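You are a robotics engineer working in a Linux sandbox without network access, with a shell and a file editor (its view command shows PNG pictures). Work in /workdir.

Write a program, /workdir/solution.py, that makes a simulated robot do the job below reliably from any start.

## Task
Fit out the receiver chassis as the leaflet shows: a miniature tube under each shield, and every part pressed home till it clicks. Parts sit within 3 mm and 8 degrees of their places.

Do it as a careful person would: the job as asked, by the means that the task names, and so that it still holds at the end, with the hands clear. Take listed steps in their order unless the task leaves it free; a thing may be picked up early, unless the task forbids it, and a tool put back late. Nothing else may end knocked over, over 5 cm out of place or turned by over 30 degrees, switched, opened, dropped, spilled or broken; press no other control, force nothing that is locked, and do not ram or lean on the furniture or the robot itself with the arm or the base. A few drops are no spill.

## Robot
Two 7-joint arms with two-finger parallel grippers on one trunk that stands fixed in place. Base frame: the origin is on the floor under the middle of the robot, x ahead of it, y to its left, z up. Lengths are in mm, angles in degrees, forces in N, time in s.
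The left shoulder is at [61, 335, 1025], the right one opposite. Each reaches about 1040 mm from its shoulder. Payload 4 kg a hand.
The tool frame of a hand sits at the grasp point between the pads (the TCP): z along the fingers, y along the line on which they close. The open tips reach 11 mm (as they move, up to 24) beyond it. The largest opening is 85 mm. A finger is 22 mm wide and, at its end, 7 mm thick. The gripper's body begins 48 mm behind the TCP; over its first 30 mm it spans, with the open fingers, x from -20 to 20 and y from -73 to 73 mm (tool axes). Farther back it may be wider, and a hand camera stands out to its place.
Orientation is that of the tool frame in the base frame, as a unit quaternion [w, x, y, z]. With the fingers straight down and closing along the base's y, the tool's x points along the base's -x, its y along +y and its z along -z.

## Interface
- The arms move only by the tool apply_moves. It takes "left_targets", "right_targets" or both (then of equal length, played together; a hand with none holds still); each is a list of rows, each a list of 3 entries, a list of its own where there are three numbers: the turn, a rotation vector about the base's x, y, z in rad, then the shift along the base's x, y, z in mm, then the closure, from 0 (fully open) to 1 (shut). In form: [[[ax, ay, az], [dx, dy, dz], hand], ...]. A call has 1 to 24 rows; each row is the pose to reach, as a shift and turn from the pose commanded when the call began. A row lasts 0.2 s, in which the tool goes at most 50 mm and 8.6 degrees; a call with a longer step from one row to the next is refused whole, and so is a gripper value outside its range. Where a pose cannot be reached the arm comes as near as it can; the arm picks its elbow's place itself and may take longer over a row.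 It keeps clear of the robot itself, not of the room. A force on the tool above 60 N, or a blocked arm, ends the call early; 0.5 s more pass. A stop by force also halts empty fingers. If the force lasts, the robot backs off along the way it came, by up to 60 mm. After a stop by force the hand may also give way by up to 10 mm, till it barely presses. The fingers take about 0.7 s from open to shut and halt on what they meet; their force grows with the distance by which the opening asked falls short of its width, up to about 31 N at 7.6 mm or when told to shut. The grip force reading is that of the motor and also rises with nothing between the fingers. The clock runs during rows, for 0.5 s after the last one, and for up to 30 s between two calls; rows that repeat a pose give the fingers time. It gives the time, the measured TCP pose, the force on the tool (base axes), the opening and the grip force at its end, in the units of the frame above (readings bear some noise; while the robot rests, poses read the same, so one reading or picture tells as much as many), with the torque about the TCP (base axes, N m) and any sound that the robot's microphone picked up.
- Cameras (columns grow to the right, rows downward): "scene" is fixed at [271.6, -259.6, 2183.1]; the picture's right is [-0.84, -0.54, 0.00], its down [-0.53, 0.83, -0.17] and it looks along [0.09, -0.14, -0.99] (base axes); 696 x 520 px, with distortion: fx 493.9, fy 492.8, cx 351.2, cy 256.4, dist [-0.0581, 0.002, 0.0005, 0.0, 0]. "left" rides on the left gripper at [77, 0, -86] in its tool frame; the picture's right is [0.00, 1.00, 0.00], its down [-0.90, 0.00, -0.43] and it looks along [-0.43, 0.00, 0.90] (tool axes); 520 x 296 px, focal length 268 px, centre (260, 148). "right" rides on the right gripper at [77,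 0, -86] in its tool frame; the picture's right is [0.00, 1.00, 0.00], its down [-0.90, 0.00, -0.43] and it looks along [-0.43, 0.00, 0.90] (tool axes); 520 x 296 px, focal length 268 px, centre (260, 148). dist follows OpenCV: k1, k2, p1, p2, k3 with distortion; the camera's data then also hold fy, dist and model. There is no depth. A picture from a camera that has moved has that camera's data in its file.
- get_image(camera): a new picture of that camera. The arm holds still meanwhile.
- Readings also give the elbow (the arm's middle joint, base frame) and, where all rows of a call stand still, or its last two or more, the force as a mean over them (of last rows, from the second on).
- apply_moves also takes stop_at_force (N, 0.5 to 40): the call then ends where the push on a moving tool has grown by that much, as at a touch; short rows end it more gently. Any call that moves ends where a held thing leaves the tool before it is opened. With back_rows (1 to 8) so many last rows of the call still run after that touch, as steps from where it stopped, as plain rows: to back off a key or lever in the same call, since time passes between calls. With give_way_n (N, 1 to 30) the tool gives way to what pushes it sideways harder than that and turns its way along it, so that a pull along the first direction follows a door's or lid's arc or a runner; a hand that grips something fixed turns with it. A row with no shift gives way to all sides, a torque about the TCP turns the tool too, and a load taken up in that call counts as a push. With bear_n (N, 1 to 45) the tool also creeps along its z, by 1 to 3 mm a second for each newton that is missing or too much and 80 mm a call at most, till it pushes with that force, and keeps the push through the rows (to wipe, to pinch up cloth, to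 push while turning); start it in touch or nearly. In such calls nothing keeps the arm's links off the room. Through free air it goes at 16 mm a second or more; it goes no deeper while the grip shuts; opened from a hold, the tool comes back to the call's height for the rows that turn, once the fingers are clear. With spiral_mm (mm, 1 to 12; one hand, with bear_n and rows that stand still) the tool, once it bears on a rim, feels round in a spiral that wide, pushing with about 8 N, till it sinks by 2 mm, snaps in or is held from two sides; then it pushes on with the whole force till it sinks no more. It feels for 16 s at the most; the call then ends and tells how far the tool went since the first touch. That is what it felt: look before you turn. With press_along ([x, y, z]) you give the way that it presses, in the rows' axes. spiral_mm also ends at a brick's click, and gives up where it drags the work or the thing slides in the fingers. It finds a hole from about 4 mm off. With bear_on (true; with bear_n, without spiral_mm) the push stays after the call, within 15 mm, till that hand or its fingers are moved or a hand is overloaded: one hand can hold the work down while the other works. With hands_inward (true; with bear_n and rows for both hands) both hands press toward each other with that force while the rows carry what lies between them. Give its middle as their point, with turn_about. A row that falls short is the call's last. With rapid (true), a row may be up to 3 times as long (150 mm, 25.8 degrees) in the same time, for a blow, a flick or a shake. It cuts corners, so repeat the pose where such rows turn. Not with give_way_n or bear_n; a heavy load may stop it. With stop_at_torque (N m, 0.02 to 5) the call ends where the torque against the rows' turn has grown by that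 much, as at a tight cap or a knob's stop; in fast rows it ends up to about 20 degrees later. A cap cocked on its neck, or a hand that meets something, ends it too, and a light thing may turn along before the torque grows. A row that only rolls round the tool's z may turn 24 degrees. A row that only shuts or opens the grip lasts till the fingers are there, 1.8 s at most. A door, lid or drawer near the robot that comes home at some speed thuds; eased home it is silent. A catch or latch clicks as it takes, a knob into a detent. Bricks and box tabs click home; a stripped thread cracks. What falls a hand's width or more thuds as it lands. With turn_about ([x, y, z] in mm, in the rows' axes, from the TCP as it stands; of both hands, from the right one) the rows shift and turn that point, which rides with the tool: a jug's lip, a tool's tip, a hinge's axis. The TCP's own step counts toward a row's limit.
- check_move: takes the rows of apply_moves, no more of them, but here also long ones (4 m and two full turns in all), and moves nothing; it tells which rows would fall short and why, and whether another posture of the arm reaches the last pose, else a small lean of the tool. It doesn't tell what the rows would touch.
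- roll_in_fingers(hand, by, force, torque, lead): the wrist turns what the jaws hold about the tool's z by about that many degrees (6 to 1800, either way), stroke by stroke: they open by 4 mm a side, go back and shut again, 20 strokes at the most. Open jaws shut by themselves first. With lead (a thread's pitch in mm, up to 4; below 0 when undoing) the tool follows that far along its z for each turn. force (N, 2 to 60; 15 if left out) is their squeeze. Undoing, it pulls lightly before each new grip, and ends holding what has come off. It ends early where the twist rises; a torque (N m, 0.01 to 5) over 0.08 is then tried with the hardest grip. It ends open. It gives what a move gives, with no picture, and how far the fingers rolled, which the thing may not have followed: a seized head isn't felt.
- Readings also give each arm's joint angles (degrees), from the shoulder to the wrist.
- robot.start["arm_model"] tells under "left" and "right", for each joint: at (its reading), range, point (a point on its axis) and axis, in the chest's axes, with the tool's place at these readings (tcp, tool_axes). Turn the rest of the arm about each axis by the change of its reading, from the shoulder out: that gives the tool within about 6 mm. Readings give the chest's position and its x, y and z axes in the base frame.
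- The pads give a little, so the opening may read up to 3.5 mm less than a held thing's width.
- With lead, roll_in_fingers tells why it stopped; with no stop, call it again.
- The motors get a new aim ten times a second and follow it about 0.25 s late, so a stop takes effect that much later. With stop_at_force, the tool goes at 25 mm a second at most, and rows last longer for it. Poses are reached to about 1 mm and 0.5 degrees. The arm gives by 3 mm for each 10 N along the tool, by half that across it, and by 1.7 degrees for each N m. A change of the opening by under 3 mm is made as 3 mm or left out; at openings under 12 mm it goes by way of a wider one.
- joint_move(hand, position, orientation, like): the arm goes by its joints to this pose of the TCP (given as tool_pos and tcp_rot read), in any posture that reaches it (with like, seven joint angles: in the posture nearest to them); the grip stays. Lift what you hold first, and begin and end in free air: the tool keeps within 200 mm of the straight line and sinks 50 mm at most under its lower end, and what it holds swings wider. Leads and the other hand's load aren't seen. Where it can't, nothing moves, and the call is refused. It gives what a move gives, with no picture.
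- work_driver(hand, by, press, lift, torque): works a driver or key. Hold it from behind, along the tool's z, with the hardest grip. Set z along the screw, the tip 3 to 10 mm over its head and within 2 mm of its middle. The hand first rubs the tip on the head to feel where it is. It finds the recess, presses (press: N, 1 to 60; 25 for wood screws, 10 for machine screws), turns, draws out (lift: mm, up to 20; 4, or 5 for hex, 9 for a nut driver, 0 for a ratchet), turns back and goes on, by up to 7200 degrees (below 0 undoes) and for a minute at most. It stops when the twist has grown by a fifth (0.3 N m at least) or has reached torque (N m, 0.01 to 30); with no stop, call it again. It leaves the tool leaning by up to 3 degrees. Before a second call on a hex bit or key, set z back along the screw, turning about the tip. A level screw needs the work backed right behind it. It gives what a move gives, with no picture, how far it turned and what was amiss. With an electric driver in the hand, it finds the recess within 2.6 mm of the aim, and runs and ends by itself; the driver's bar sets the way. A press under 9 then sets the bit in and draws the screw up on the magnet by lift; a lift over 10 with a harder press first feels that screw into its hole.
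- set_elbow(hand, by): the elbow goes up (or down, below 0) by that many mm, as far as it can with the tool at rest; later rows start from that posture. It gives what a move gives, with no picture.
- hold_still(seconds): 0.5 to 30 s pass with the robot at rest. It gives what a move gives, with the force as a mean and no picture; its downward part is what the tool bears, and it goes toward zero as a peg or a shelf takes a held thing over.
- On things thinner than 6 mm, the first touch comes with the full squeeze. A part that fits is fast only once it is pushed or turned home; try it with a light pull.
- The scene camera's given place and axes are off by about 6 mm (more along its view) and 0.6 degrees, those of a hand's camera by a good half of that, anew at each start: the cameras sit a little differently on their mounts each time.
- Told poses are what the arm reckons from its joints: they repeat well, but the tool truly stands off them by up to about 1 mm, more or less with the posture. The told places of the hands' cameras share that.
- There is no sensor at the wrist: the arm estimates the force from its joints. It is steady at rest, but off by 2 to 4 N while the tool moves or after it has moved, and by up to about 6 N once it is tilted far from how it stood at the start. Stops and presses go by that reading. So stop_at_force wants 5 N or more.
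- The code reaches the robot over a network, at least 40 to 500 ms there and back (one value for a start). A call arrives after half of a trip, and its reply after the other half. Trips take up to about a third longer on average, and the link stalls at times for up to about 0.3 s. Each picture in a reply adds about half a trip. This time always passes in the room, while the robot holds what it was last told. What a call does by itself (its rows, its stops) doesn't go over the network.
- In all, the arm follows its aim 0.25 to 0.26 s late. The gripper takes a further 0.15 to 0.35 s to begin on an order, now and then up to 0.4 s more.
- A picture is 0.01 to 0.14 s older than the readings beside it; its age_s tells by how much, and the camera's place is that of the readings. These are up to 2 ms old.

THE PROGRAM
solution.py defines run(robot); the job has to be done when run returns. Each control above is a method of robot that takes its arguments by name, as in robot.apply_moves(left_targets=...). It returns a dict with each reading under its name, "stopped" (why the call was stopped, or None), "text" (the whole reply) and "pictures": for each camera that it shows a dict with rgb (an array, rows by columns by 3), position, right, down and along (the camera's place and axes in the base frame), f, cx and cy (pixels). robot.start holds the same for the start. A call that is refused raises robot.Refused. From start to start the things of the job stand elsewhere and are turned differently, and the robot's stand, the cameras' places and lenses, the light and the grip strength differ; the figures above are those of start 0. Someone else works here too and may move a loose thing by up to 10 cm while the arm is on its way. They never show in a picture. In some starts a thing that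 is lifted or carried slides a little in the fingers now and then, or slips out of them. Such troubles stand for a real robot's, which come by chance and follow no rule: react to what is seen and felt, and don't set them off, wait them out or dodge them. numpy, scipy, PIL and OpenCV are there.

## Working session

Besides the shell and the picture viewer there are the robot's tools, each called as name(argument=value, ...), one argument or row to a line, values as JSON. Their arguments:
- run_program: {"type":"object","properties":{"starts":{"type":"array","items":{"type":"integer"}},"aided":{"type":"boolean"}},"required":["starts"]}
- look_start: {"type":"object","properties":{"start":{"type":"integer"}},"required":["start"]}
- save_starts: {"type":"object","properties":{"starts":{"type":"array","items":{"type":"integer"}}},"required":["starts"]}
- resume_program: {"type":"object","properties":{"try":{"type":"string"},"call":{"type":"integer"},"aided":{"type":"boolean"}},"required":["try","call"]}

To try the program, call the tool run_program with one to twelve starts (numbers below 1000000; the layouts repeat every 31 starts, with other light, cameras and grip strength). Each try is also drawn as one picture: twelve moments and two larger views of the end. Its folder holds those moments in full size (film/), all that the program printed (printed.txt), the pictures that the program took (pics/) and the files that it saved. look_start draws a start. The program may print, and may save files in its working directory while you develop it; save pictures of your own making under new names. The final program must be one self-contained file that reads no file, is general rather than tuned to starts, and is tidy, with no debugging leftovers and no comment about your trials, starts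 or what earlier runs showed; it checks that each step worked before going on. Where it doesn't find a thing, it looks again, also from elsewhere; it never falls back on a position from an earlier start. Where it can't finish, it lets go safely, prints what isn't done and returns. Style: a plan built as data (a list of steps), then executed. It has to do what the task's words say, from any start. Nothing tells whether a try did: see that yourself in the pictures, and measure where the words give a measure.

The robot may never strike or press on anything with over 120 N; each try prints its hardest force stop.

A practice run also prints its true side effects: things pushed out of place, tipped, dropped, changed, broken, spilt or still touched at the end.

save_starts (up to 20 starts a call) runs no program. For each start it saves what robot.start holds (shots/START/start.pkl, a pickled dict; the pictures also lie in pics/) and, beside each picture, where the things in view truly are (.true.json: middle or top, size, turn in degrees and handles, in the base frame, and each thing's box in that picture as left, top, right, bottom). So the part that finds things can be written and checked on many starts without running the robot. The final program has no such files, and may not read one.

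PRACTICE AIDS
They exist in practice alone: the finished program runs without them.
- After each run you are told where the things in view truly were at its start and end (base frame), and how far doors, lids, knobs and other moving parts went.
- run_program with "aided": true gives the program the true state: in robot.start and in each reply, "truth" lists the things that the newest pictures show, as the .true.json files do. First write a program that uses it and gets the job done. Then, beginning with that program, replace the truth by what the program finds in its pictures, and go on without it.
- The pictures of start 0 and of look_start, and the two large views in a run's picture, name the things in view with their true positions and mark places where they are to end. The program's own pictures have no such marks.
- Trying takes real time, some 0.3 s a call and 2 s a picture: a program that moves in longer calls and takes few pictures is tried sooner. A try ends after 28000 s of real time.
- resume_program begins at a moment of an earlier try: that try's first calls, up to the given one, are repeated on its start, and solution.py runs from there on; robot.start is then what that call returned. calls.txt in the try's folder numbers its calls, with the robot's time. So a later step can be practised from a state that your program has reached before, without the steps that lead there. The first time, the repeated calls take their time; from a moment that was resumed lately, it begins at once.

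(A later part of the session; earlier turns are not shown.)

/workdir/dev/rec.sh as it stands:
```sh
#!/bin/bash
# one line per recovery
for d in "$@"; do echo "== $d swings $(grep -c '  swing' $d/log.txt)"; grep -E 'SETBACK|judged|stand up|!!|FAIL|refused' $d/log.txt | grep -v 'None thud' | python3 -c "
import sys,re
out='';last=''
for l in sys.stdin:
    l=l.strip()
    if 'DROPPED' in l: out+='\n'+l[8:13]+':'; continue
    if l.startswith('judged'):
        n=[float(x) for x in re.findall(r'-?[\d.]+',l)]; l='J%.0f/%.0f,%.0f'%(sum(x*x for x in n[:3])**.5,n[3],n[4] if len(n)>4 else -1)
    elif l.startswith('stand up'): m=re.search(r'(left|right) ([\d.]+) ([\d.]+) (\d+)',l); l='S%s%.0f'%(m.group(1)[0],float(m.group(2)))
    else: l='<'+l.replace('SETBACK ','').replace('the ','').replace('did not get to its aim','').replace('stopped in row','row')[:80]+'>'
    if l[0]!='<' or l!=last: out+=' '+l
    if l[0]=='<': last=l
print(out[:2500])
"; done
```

run_program(
  starts=[54,72,73,74,75,76,77,78,79,80],
  aided=true,
)

```text
start 54: the program ran to its end; ended at 641 s after 445 calls; force stops 0; side effects: none; picture: runs/021_start54/film.png
truly, at the start (base frame, mm): filter capacitor middle [771.0, -396.0, 784.0], turned -90.0 degrees; tall glass tube middle [778.0, 134.0, 793.0], turned -85.0 degrees; short glass tube middle [771.0, -446.0, 782.0], turned -90.0 degrees; black metal tube middle [782.0, 84.0, 776.0], turned -85.0 degrees; red metal tube middle [730.0, 80.0, 776.0], turned -85.0 degrees; miniature tube middle [622.0, 122.0, 775.0], turned -85.0 degrees; tube shield middle [626.0, 72.0, 783.0], turned -85.0 degrees; miniature tube middle [678.0, 76.0, 775.0], turned -85.0 degrees; tube shield middle [674.0, 126.0, 783.0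], turned -85.0 degrees; miniature tube middle [615.0, -447.0, 775.0], turned -90.0 degrees; tube shield middle [615.0, -397.0, 783.0], turned -90.0 degrees; miniature tube middle [667.0, -397.0, 775.0], turned -90.0 degrees; tube shield middle [667.0, -447.0, 783.0], turned -90.0 degrees; red coil can middle [719.0, -397.0, 777.0], turned -90.0 degrees; yellow coil can middle [726.0, 130.0, 777.0], turned -85.0 degrees; green coil can middle [719.0, -447.0, 777.0], turned -90.0 degrees
truly, at the end (base frame, mm): filter capacitor middle [712.0, -113.0, 821.0], turned -91.0 degrees; tall glass tube middle [712.0, -160.0, 830.0], turned -90.0 degrees; short glass tube middle [712.0, -207.0, 819.0], turned -87.0 degrees; black metal tube middle [712.0, -253.0, 813.0], turned -90.0 degrees; red metal tube middle [712.0, -299.0, 813.0], turned -90.0 degrees; miniature tube middle [656.0, -121.0, 815.0], turned -91.0 degrees; tube shield middle [656.0, -33.0, 816.0], turned -90.0 degrees; miniature tube middle [656.0, -33.0, 815.0], turned -90.0 degrees; tube shield middle [656.0, -121.0, 816.0], turned -90.0 degrees; miniature tube middle [656.0, -297.0, 815.0], turned -90.0 degrees; tube shield middle [656.0, -209.0, 816.0], turned -90.0 degrees; miniature tube middle [656.0, -209.0, 815.0], turned -90.0 degrees; tube shield middle [656.0, -297.0, 816.0], turned -90.0 degrees; red coil can middle [656.0, -77.0, 813.0], turned -90.0 degrees; yellow coil can middle [656.0, -165.0, 813.0], turned -90.0 degrees; green coil can middle [656.0, -253.0, 813.0], turned -90.0 degrees

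start 72: the program ran to its end; ended at 656 s after 437 calls; force stops 0; side effects: none; picture: runs/021_start72/film.png
truly, at the start (base frame, mm): filter capacitor middle [778.0, -380.0, 784.0], turned -77.0 degrees; tall glass tube middle [780.0, 142.0, 793.0], turned -89.0 degrees; short glass tube middle [789.0, -429.0, 782.0], turned -77.0 degrees; black metal tube middle [781.0, 92.0, 776.0], turned -89.0 degrees; red metal tube middle [729.0, 92.0, 776.0], turned -89.0 degrees; miniature tube middle [624.0, 141.0, 775.0], turned -89.0 degrees; tube shield middle [625.0, 91.0, 783.0], turned -89.0 degrees; miniature tube middle [677.0, 91.0, 775.0], turned -89.0 degrees; tube shield middle [676.0, 141.0, 783.0], turned -89.0 degrees; miniature tube middle [637.0, -463.0, 775.0], turned -77.0 degrees; tube shield middle [626.0, -415.0, 783.0], turned -77.0 degrees; miniature tube middle [677.0, -403.0, 775.0], turned -77.0 degrees; tube shield middle [688.0, -452.0, 783.0], turned -77.0 degrees; red coil can middle [727.0, -391.0, 777.0], turned -77.0 degrees; yellow coil can middle [728.0, 142.0, 777.0], turned -89.0 degrees; green coil can middle [738.0, -440.0, 777.0], turned -77.0 degrees
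truly, at the end (base frame, mm): filter capacitor middle [712.0, -113.0, 821.0], turned -89.0 degrees; tall glass tube middle [712.0, -160.0, 830.0], turned -91.0 degrees; short glass tube middle [712.0, -207.0, 819.0], turned -90.0 degrees; black metal tube middle [712.0, -253.0, 813.0], turned -91.0 degrees; red metal tube middle [712.0, -299.0, 813.0], turned -90.0 degrees; miniature tube middle [656.0, -121.0, 815.0], turned -91.0 degrees; tube shield middle [656.0, -33.0, 816.0], turned -89.0 degrees; miniature tube middle [656.0, -33.0, 815.0], turned -90.0 degrees; tube shield middle [656.0, -121.0, 816.0], turned -89.0 degrees; miniature tube middle [656.0, -297.0, 815.0], turned -90.0 degrees; tube shield middle [656.0, -209.0, 816.0], turned -90.0 degrees; miniature tube middle [656.0, -209.0, 815.0], turned -90.0 degrees; tube shield middle [656.0, -297.0, 816.0], turned -91.0 degrees; red coil can middle [656.0, -77.0, 813.0], turned -90.0 degrees; yellow coil can middle [656.0, -165.0, 813.0], turned -90.0 degrees; green coil can middle [656.0, -253.0, 813.0], turned -90.0 degrees

start 73: the program ran to its end; ended at 641 s after 445 calls; force stops 0; side effects: none; picture: runs/021_start73/film.png
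truly, at the start (base frame, mm): filter capacitor middle [752.0, -431.0, 784.0], turned -93.0 degrees; tall glass tube middle [779.0, 138.0, 793.0], turned -92.0 degrees; short glass tube middle [750.0, -481.0, 782.0], turned -93.0 degrees; black metal tube middle [777.0, 88.0, 776.0], turned -92.0 degrees; red metal tube middle [725.0, 90.0, 776.0], turned -92.0 degrees; miniature tube middle [623.0, 144.0, 775.0], turned -92.0 degrees; tube shield middle [621.0, 94.0, 783.0], turned -92.0 degrees; miniature tube middle [673.0, 92.0, 775.0], turned -92.0 degrees; tube shield middle [675.0, 142.0, 783.0], turned -92.0 degrees; miniature tube middle [594.0, -473.0, 775.0], turned -93.0 degrees; tube shield middle [596.0, -423.0, 783.0], turned -93.0 degrees; miniature tube middle [648.0, -425.0, 775.0], turned -93.0 degrees; tube shield middle [646.0, -475.0, 783.0], turned -93.0 degrees; red coil can middle [700.0, -428.0, 777.0], turned -93.0 degrees; yellow coil can middle [727.0, 140.0, 777.0], turned -92.0 degrees; green coil can middle [698.0, -478.0, 777.0], turned -93.0 degrees
truly, at the end (base frame, mm): filter capacitor middle [712.0, -114.0, 822.0], turned -90.0 degrees; tall glass tube middle [712.0, -160.0, 830.0], turned -91.0 degrees; short glass tube middle [712.0, -207.0, 819.0], turned -87.0 degrees; black metal tube middle [712.0, -253.0, 813.0], turned -91.0 degrees; red metal tube middle [712.0, -299.0, 813.0], turned -90.0 degrees; miniature tube middle [656.0, -121.0, 815.0], turned -93.0 degrees; tube shield middle [656.0, -33.0, 816.0], turned -91.0 degrees; miniature tube middle [656.0, -33.0, 815.0], turned -90.0 degrees; tube shield middle [656.0, -121.0, 816.0], turned -89.0 degrees; miniature tube middle [656.0, -297.0, 815.0], turned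 -90.0 degrees; tube shield middle [656.0, -209.0, 816.0], turned -90.0 degrees; miniature tube middle [656.0, -209.0, 815.0], turned -90.0 degrees; tube shield middle [656.0, -297.0, 816.0], turned -90.0 degrees; red coil can middle [656.0, -77.0, 813.0], turned -91.0 degrees; yellow coil can middle [656.0, -165.0, 813.0], turned -90.0 degrees; green coil can middle [656.0, -253.0, 813.0], turned -90.0 degrees

start 74: the program ran to its end; ended at 588 s after 432 calls; force stops 0; side effects: none; picture: runs/021_start74/film.png
truly, at the start (base frame, mm): filter capacitor middle [783.0, -376.0, 784.0], turned -83.0 degrees; tall glass tube middle [760.0, 120.0, 793.0], turned -85.0 degrees; short glass tube middle [789.0, -425.0, 782.0], turned -83.0 degrees; black metal tube middle [764.0, 71.0, 776.0], turned -85.0 degrees; red metal tube middle [712.0, 66.0, 776.0], turned -85.0 degrees; miniature tube middle [605.0, 107.0, 775.0], turned -85.0 degrees; tube shield middle [609.0, 57.0, 783.0], turned -85.0 degrees; miniature tube middle [661.0, 62.0, 775.0], turned -85.0 degrees; tube shield middle [656.0, 112.0, 783.0], turned -85.0 degrees; miniature tube middle [635.0, -445.0, 775.0], turned -83.0 degrees; tube shield middle [628.0, -396.0, 783.0], turned -83.0 degrees; miniature tube middle [680.0, -389.0, 775.0], turned -83.0 degrees; tube shield middle [686.0, -439.0, 783.0], turned -83.0 degrees; red coil can middle [731.0, -382.0, 777.0], turned -83.0 degrees; yellow coil can middle [708.0, 116.0, 777.0], turned -85.0 degrees; green coil can middle [738.0, -432.0, 777.0], turned -83.0 degrees
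truly, at the end (base frame, mm): filter capacitor middle [712.0, -113.0, 821.0], turned -91.0 degrees; tall glass tube middle [712.0, -160.0, 830.0], turned -90.0 degrees; short glass tube middle [712.0, -207.0, 819.0], turned -90.0 degrees; black metal tube middle [712.0, -253.0, 813.0], turned -90.0 degrees; red metal tube middle [712.0, -299.0, 813.0], turned -90.0 degrees; miniature tube middle [656.0, -121.0, 815.0], turned -90.0 degrees; tube shield middle [656.0, -33.0, 816.0], turned -90.0 degrees; miniature tube middle [656.0, -33.0, 815.0], turned -90.0 degrees; tube shield middle [656.0, -121.0, 816.0], turned -90.0 degrees; miniature tube middle [656.0, -297.0, 815.0], turned -90.0 degrees; tube shield middle [656.0, -209.0, 816.0], turned -90.0 degrees; miniature tube middle [656.0, -209.0, 815.0], turned -90.0 degrees; tube shield middle [656.0, -297.0, 816.0], turned -90.0 degrees; red coil can middle [656.0, -77.0, 813.0], turned -90.0 degrees; yellow coil can middle [656.0, -165.0, 813.0], turned -90.0 degrees; green coil can middle [656.0, -253.0, 813.0], turned -89.0 degrees

start 75: the program ran to its end; ended at 674 s after 466 calls; force stops 0; side effects: none; picture: runs/021_start75/film.png
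truly, at the start (base frame, mm): filter capacitor middle [813.0, -399.0, 784.0], turned -84.0 degrees; tall glass tube middle [769.0, 101.0, 793.0], turned -100.0 degrees; short glass tube middle [818.0, -449.0, 782.0], turned -84.0 degrees; black metal tube middle [760.0, 51.0, 776.0], turned -100.0 degrees; red metal tube middle [709.0, 61.0, 776.0], turned -100.0 degrees; miniature tube middle [615.0, 128.0, 775.0], turned -100.0 degrees; tube shield middle [607.0, 79.0, 783.0], turned -100.0 degrees; miniature tube middle [658.0, 70.0, 775.0], turned -100.0 degrees; tube shield middle [667.0, 119.0, 783.0], turned -100.0 degrees; miniature tube middle [663.0, -465.0, 775.0], turned -84.0 degrees; tube shield middle [657.0, -416.0, 783.0], turned -84.0 degrees; miniature tube middle [709.0, -410.0, 775.0], turned -84.0 degrees; tube shield middle [715.0, -460.0, 783.0], turned -84.0 degrees; red coil can middle [761.0, -405.0, 777.0], turned -84.0 degrees; yellow coil can middle [718.0, 110.0, 777.0], turned -100.0 degrees; green coil can middle [766.0, -454.0, 777.0], turned -84.0 degrees
truly, at the end (base frame, mm): filter capacitor middle [712.0, -113.0, 821.0], turned -89.0 degrees; tall glass tube middle [712.0, -160.0, 830.0], turned -87.0 degrees; short glass tube middle [712.0, -207.0, 819.0], turned -90.0 degrees; black metal tube middle [712.0, -253.0, 813.0], turned -91.0 degrees; red metal tube middle [712.0, -299.0, 813.0], turned -90.0 degrees; miniature tube middle [656.0, -121.0, 815.0], turned -93.0 degrees; tube shield middle [656.0, -33.0, 816.0], turned -90.0 degrees; miniature tube middle [656.0, -33.0, 815.0], turned -89.0 degrees; tube shield middle [656.0, -121.0, 816.0], turned -89.0 degrees; miniature tube middle [656.0, -297.0, 815.0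], turned -90.0 degrees; tube shield middle [656.0, -209.0, 816.0], turned -90.0 degrees; miniature tube middle [656.0, -209.0, 815.0], turned -90.0 degrees; tube shield middle [656.0, -297.0, 816.0], turned -124.0 degrees; red coil can middle [656.0, -77.0, 813.0], turned -90.0 degrees; yellow coil can middle [656.0, -165.0, 813.0], turned -90.0 degrees; green coil can middle [656.0, -253.0, 813.0], turned -90.0 degrees

start 76: the program ran to its end; ended at 593 s after 430 calls; force stops 0; side effects: none; picture: runs/021_start76/film.png
truly, at the start (base frame, mm): filter capacitor middle [755.0, -403.0, 784.0], turned -96.0 degrees; tall glass tube middle [754.0, 119.0, 793.0], turned -92.0 degrees; short glass tube middle [749.0, -453.0, 782.0], turned -96.0 degrees; black metal tube middle [752.0, 69.0, 776.0], turned -92.0 degrees; red metal tube middle [700.0, 71.0, 776.0], turned -92.0 degrees; miniature tube middle [599.0, 126.0, 775.0], turned -92.0 degrees; tube shield middle [596.0, 76.0, 783.0], turned -92.0 degrees; miniature tube middle [648.0, 73.0, 775.0], turned -92.0 degrees; tube shield middle [650.0, 123.0, 783.0], turned -92.0 degrees; miniature tube middle [594.0, -435.0, 775.0], turned -96.0 degrees; tube shield middle [600.0, -386.0, 783.0], turned -96.0 degrees; miniature tube middle [652.0, -391.0, 775.0], turned -96.0 degrees; tube shield middle [646.0, -441.0, 783.0], turned -96.0 degrees; red coil can middle [703.0, -397.0, 777.0], turned -96.0 degrees; yellow coil can middle [702.0, 121.0, 777.0], turned -92.0 degrees; green coil can middle [698.0, -447.0, 777.0], turned -96.0 degrees
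truly, at the end (base frame, mm): filter capacitor middle [712.0, -114.0, 821.0], turned -90.0 degrees; tall glass tube middle [712.0, -160.0, 830.0], turned -90.0 degrees; short glass tube middle [712.0, -207.0, 819.0], turned -90.0 degrees; black metal tube middle [712.0, -253.0, 813.0], turned -90.0 degrees; red metal tube middle [712.0, -299.0, 813.0], turned -90.0 degrees; miniature tube middle [656.0, -121.0, 815.0], turned -91.0 degrees; tube shield middle [656.0, -33.0, 816.0], turned -90.0 degrees; miniature tube middle [656.0, -33.0, 815.0], turned -90.0 degrees; tube shield middle [656.0, -121.0, 816.0], turned -90.0 degrees; miniature tube middle [656.0, -297.0, 815.0], turned -90.0 degrees; tube shield middle [656.0, -209.0, 816.0], turned -90.0 degrees; miniature tube middle [656.0, -209.0, 815.0], turned -90.0 degrees; tube shield middle [656.0, -297.0, 816.0], turned -91.0 degrees; red coil can middle [656.0, -77.0, 813.0], turned -90.0 degrees; yellow coil can middle [656.0, -165.0, 813.0], turned -90.0 degrees; green coil can middle [656.0, -253.0, 813.0], turned -90.0 degrees

start 77: the program ran to its end; ended at 659 s after 450 calls; force stops 0; side effects: none; picture: runs/021_start77/film.png
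truly, at the start (base frame, mm): filter capacitor middle [760.0, -370.0, 784.0], turned -84.0 degrees; tall glass tube middle [824.0, 88.0, 793.0], turned -91.0 degrees; short glass tube middle [765.0, -420.0, 782.0], turned -84.0 degrees; black metal tube middle [823.0, 38.0, 776.0], turned -91.0 degrees; red metal tube middle [771.0, 38.0, 776.0], turned -91.0 degrees; miniature tube middle [668.0, 89.0, 775.0], turned -91.0 degrees; tube shield middle [667.0, 39.0, 783.0], turned -91.0 degrees; miniature tube middle [719.0, 39.0, 775.0], turned -91.0 degrees; tube shield middle [720.0, 89.0, 783.0], turned -91.0 degrees; miniature tube middle [610.0, -437.0, 775.0], turned -84.0 degrees; tube shield middle [605.0, -388.0, 783.0], turned -84.0 degrees; miniature tube middle [656.0, -382.0, 775.0], turned -84.0 degrees; tube shield middle [662.0, -432.0, 783.0], turned -84.0 degrees; red coil can middle [708.0, -376.0, 777.0], turned -84.0 degrees; yellow coil can middle [772.0, 88.0, 777.0], turned -91.0 degrees; green coil can middle [714.0, -426.0, 777.0], turned -84.0 degrees
truly, at the end (base frame, mm): filter capacitor middle [712.0, -113.0, 821.0], turned -90.0 degrees; tall glass tube middle [712.0, -160.0, 830.0], turned -85.0 degrees; short glass tube middle [712.0, -207.0, 819.0], turned -90.0 degrees; black metal tube middle [712.0, -253.0, 813.0], turned -90.0 degrees; red metal tube middle [712.0, -299.0, 813.0], turned -86.0 degrees; tube shield middle [656.0, -33.0, 816.0], turned -90.0 degrees; miniature tube middle [656.0, -33.0, 815.0], turned -89.0 degrees; tube shield middle [656.0, -121.0, 816.0], turned -90.0 degrees; miniature tube middle [656.0, -297.0, 815.0], turned -89.0 degrees; tube shield middle [656.0, -209.0, 816.0], turned -90.0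 degrees; miniature tube middle [656.0, -209.0, 815.0], turned -90.0 degrees; tube shield middle [656.0, -297.0, 816.0], turned -90.0 degrees; red coil can middle [656.0, -77.0, 813.0], turned -90.0 degrees; yellow coil can middle [656.0, -165.0, 813.0], turned -90.0 degrees; green coil can middle [656.0, -253.0, 813.0], turned -90.0 degrees; fluted knob middle [602.0, -255.0, 802.0], turned -91.0 degrees

start 78: the program ran to its end; ended at 960 s after 604 calls; force stops 0; side effects: none; picture: runs/021_start78/film.png
truly, at the start (base frame, mm): filter capacitor middle [787.0, -409.0, 784.0], turned -93.0 degrees; tall glass tube middle [781.0, 137.0, 793.0], turned -85.0 degrees; short glass tube middle [785.0, -459.0, 782.0], turned -93.0 degrees; black metal tube middle [784.0, 87.0, 776.0], turned -85.0 degrees; red metal tube middle [733.0, 83.0, 776.0], turned -85.0 degrees; miniature tube middle [625.0, 124.0, 775.0], turned -85.0 degrees; tube shield middle [629.0, 75.0, 783.0], turned -85.0 degrees; miniature tube middle [681.0, 79.0, 775.0], turned -85.0 degrees; tube shield middle [677.0, 128.0, 783.0], turned -85.0 degrees; miniature tube middle [629.0, -451.0, 775.0], turned -93.0 degrees; tube shield middle [631.0, -401.0, 783.0], turned -93.0 degrees; miniature tube middle [683.0, -404.0, 775.0], turned -93.0 degrees; tube shield middle [681.0, -454.0, 783.0], turned -93.0 degrees; red coil can middle [735.0, -406.0, 777.0], turned -93.0 degrees; yellow coil can middle [729.0, 133.0, 777.0], turned -85.0 degrees; green coil can middle [733.0, -456.0, 777.0], turned -93.0 degrees
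truly, at the end (base frame, mm): filter capacitor middle [712.0, -113.0, 821.0], turned -90.0 degrees; tall glass tube middle [712.0, -160.0, 830.0], turned -90.0 degrees; short glass tube middle [712.0, -207.0, 819.0], turned -90.0 degrees; black metal tube middle [712.0, -253.0, 813.0], turned -91.0 degrees; red metal tube middle [712.0, -299.0, 813.0], turned -85.0 degrees; miniature tube middle [656.0, -122.0, 815.0], turned -91.0 degrees; tube shield middle [656.0, -33.0, 816.0], turned -90.0 degrees; miniature tube middle [656.0, -33.0, 815.0], turned -90.0 degrees; tube shield middle [656.0, -121.0, 816.0], turned 110.0 degrees; miniature tube middle [656.0, -297.0, 815.0], turned -90.0 degrees; tube shield middle [656.0, -209.0, 816.0], turned -90.0 degrees; miniature tube middle [656.0, -209.0, 815.0], turned -90.0 degrees; tube shield middle [656.0, -297.0, 816.0], turned -90.0 degrees; red coil can middle [656.0, -77.0, 813.0], turned -90.0 degrees; yellow coil can middle [656.0, -165.0, 813.0], turned -91.0 degrees; green coil can middle [656.0, -253.0, 813.0], turned -90.0 degrees

start 79: the program ran to its end; ended at 738 s after 461 calls; force stops 0; side effects: none; picture: runs/021_start79/film.png
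truly, at the start (base frame, mm): filter capacitor middle [787.0, -376.0, 784.0], turned -90.0 degrees; tall glass tube middle [764.0, 118.0, 793.0], turned -83.0 degrees; short glass tube middle [787.0, -426.0, 782.0], turned -90.0 degrees; black metal tube middle [770.0, 69.0, 776.0], turned -83.0 degrees; red metal tube middle [719.0, 62.0, 776.0], turned -83.0 degrees; miniature tube middle [609.0, 98.0, 775.0], turned -83.0 degrees; tube shield middle [616.0, 49.0, 783.0], turned -83.0 degrees; miniature tube middle [667.0, 55.0, 775.0], turned -83.0 degrees; tube shield middle [661.0, 105.0, 783.0], turned -83.0 degrees; miniature tube middle [631.0, -426.0, 775.0], turned -90.0 degrees; tube shield middle [631.0, -376.0, 783.0], turned -90.0 degrees; miniature tube middle [683.0, -376.0, 775.0], turned -90.0 degrees; tube shield middle [683.0, -426.0, 783.0], turned -90.0 degrees; red coil can middle [735.0, -376.0, 777.0], turned -90.0 degrees; yellow coil can middle [712.0, 112.0, 777.0], turned -83.0 degrees; green coil can middle [735.0, -426.0, 777.0], turned -90.0 degrees
truly, at the end (base frame, mm): filter capacitor middle [712.0, -114.0, 821.0], turned -90.0 degrees; tall glass tube middle [712.0, -160.0, 830.0], turned -88.0 degrees; short glass tube middle [712.0, -207.0, 819.0], turned -87.0 degrees; black metal tube middle [712.0, -253.0, 813.0], turned -91.0 degrees; red metal tube middle [712.0, -299.0, 813.0], turned -91.0 degrees; miniature tube middle [656.0, -121.0, 815.0], turned -90.0 degrees; tube shield middle [656.0, -33.0, 816.0], turned -90.0 degrees; miniature tube middle [656.0, -33.0, 815.0], turned -90.0 degrees; tube shield middle [656.0, -121.0, 816.0], turned -90.0 degrees; miniature tube middle [656.0, -297.0, 815.0], turned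 -90.0 degrees; tube shield middle [656.0, -209.0, 816.0], turned -90.0 degrees; miniature tube middle [656.0, -209.0, 815.0], turned -90.0 degrees; tube shield middle [656.0, -297.0, 816.0], turned -90.0 degrees; red coil can middle [656.0, -77.0, 813.0], turned -90.0 degrees; yellow coil can middle [656.0, -165.0, 813.0], turned -90.0 degrees; green coil can middle [656.0, -253.0, 813.0], turned -90.0 degrees

start 80: the program ran to its end; ended at 710 s after 435 calls; force stops 0; side effects: none; picture: runs/021_start80/film.png
truly, at the start (base frame, mm): filter capacitor middle [775.0, -381.0, 784.0], turned -75.0 degrees; tall glass tube middle [760.0, 114.0, 793.0], turned -94.0 degrees; short glass tube middle [787.0, -429.0, 782.0], turned -75.0 degrees; black metal tube middle [756.0, 64.0, 776.0], turned -94.0 degrees; red metal tube middle [704.0, 68.0, 776.0], turned -94.0 degrees; miniature tube middle [604.0, 126.0, 775.0], turned -94.0 degrees; tube shield middle [600.0, 76.0, 783.0], turned -94.0 degrees; miniature tube middle [652.0, 72.0, 775.0], turned -94.0 degrees; tube shield middle [656.0, 122.0, 783.0], turned -94.0 degrees; miniature tube middle [637.0, -469.0, 775.0], turned -75.0 degrees; tube shield middle [624.0, -421.0, 783.0], turned -75.0 degrees; miniature tube middle [674.0, -407.0, 775.0], turned -75.0 degrees; tube shield middle [687.0, -456.0, 783.0], turned -75.0 degrees; red coil can middle [724.0, -394.0, 777.0], turned -75.0 degrees; yellow coil can middle [708.0, 118.0, 777.0], turned -94.0 degrees; green coil can middle [737.0, -442.0, 777.0], turned -75.0 degrees
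truly, at the end (base frame, mm): filter capacitor middle [712.0, -113.0, 821.0], turned -91.0 degrees; tall glass tube middle [712.0, -160.0, 830.0], turned -90.0 degrees; short glass tube middle [712.0, -207.0, 819.0], turned -90.0 degrees; black metal tube middle [712.0, -253.0, 813.0], turned -90.0 degrees; red metal tube middle [712.0, -299.0, 813.0], turned -90.0 degrees; miniature tube middle [656.0, -121.0, 815.0], turned -91.0 degrees; tube shield middle [656.0, -33.0, 816.0], turned -89.0 degrees; miniature tube middle [656.0, -33.0, 815.0], turned -90.0 degrees; tube shield middle [656.0, -121.0, 816.0], turned -90.0 degrees; miniature tube middle [656.0, -297.0, 815.0], turned -90.0 degrees; tube shield middle [656.0, -209.0, 816.0], turned -89.0 degrees; miniature tube middle [656.0, -209.0, 815.0], turned -90.0 degrees; tube shield middle [656.0, -297.0, 816.0], turned -90.0 degrees; red coil can middle [656.0, -77.0, 813.0], turned -90.0 degrees; yellow coil can middle [656.0, -165.0, 813.0], turned -89.0 degrees; green coil can middle [656.0, -253.0, 813.0], turned -89.0 degrees
```

```bash
cd /workdir && dev/rec.sh runs/021_* | tr '\n' ' '; cat runs/021_*/log.txt | grep settle | python3 -c "
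import sys,numpy as np
A=np.array([[float(x) for x in l.split()[1:]] for l in sys.stdin]); print(np.percentile(A,(50,90,99,100),axis=0))"; grep -h -E '^(calibrate|chassis)' runs/021_*/log.txt | awk '/^calibrate/{printf "%s/%s ",$2,$3} /^chassis/{printf "y%s | ",$5}'
```

```text
== runs/021_start54 swings 0  == runs/021_start72 swings 0  == runs/021_start73 swings 0  == runs/021_start74 swings 0  == runs/021_start75 swings 1  <!! 440.10 row 7 (right hand): held thing left tool; commanded pose is now measur> <shield shield slipped out of fingers> J2/0,0 == runs/021_start76 swings 0  == runs/021_start77 swings 0  == runs/021_start78 swings 3  <shield shield does not go in> J2/0,0 J2/0,0 <knob knob does not go in> == runs/021_start79 swings 1  == runs/021_start80 swings 0  [[1.37   0.15   1.31   0.13  ]
 [2.12   0.258  1.91   0.22  ]
 [2.6976 0.4776 2.2576 0.3   ]
 [3.19   0.68   2.43   0.34  ]]
0.99/0.88 y0.07 | 1.00/0.98 y-0.20 | 0.99/0.87 y0.03 | 0.94/0.75 y0.76 | 0.99/0.88 y-0.41 | 0.99/0.81 y0.69 | 0.99/0.92 y0.15 | 0.99/0.89 y0.10 | 0.99/0.89 y0.04 | 0.93/0.77 y1.15 | 0.99/0.88 y-0.12 | 0.98/0.93 y-0.32 | 0.99/0.88 y0.06 | 0.99/0.86 y-0.34 | 0.99/0.93 y-0.22 | 1.00/0.90 y-0.17 | 1.00/0.87 y-0.26 | 0.98/0.88 y0.18 | 1.00/0.89 y0.22 | 0.99/0.92 y0.80 | 
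```

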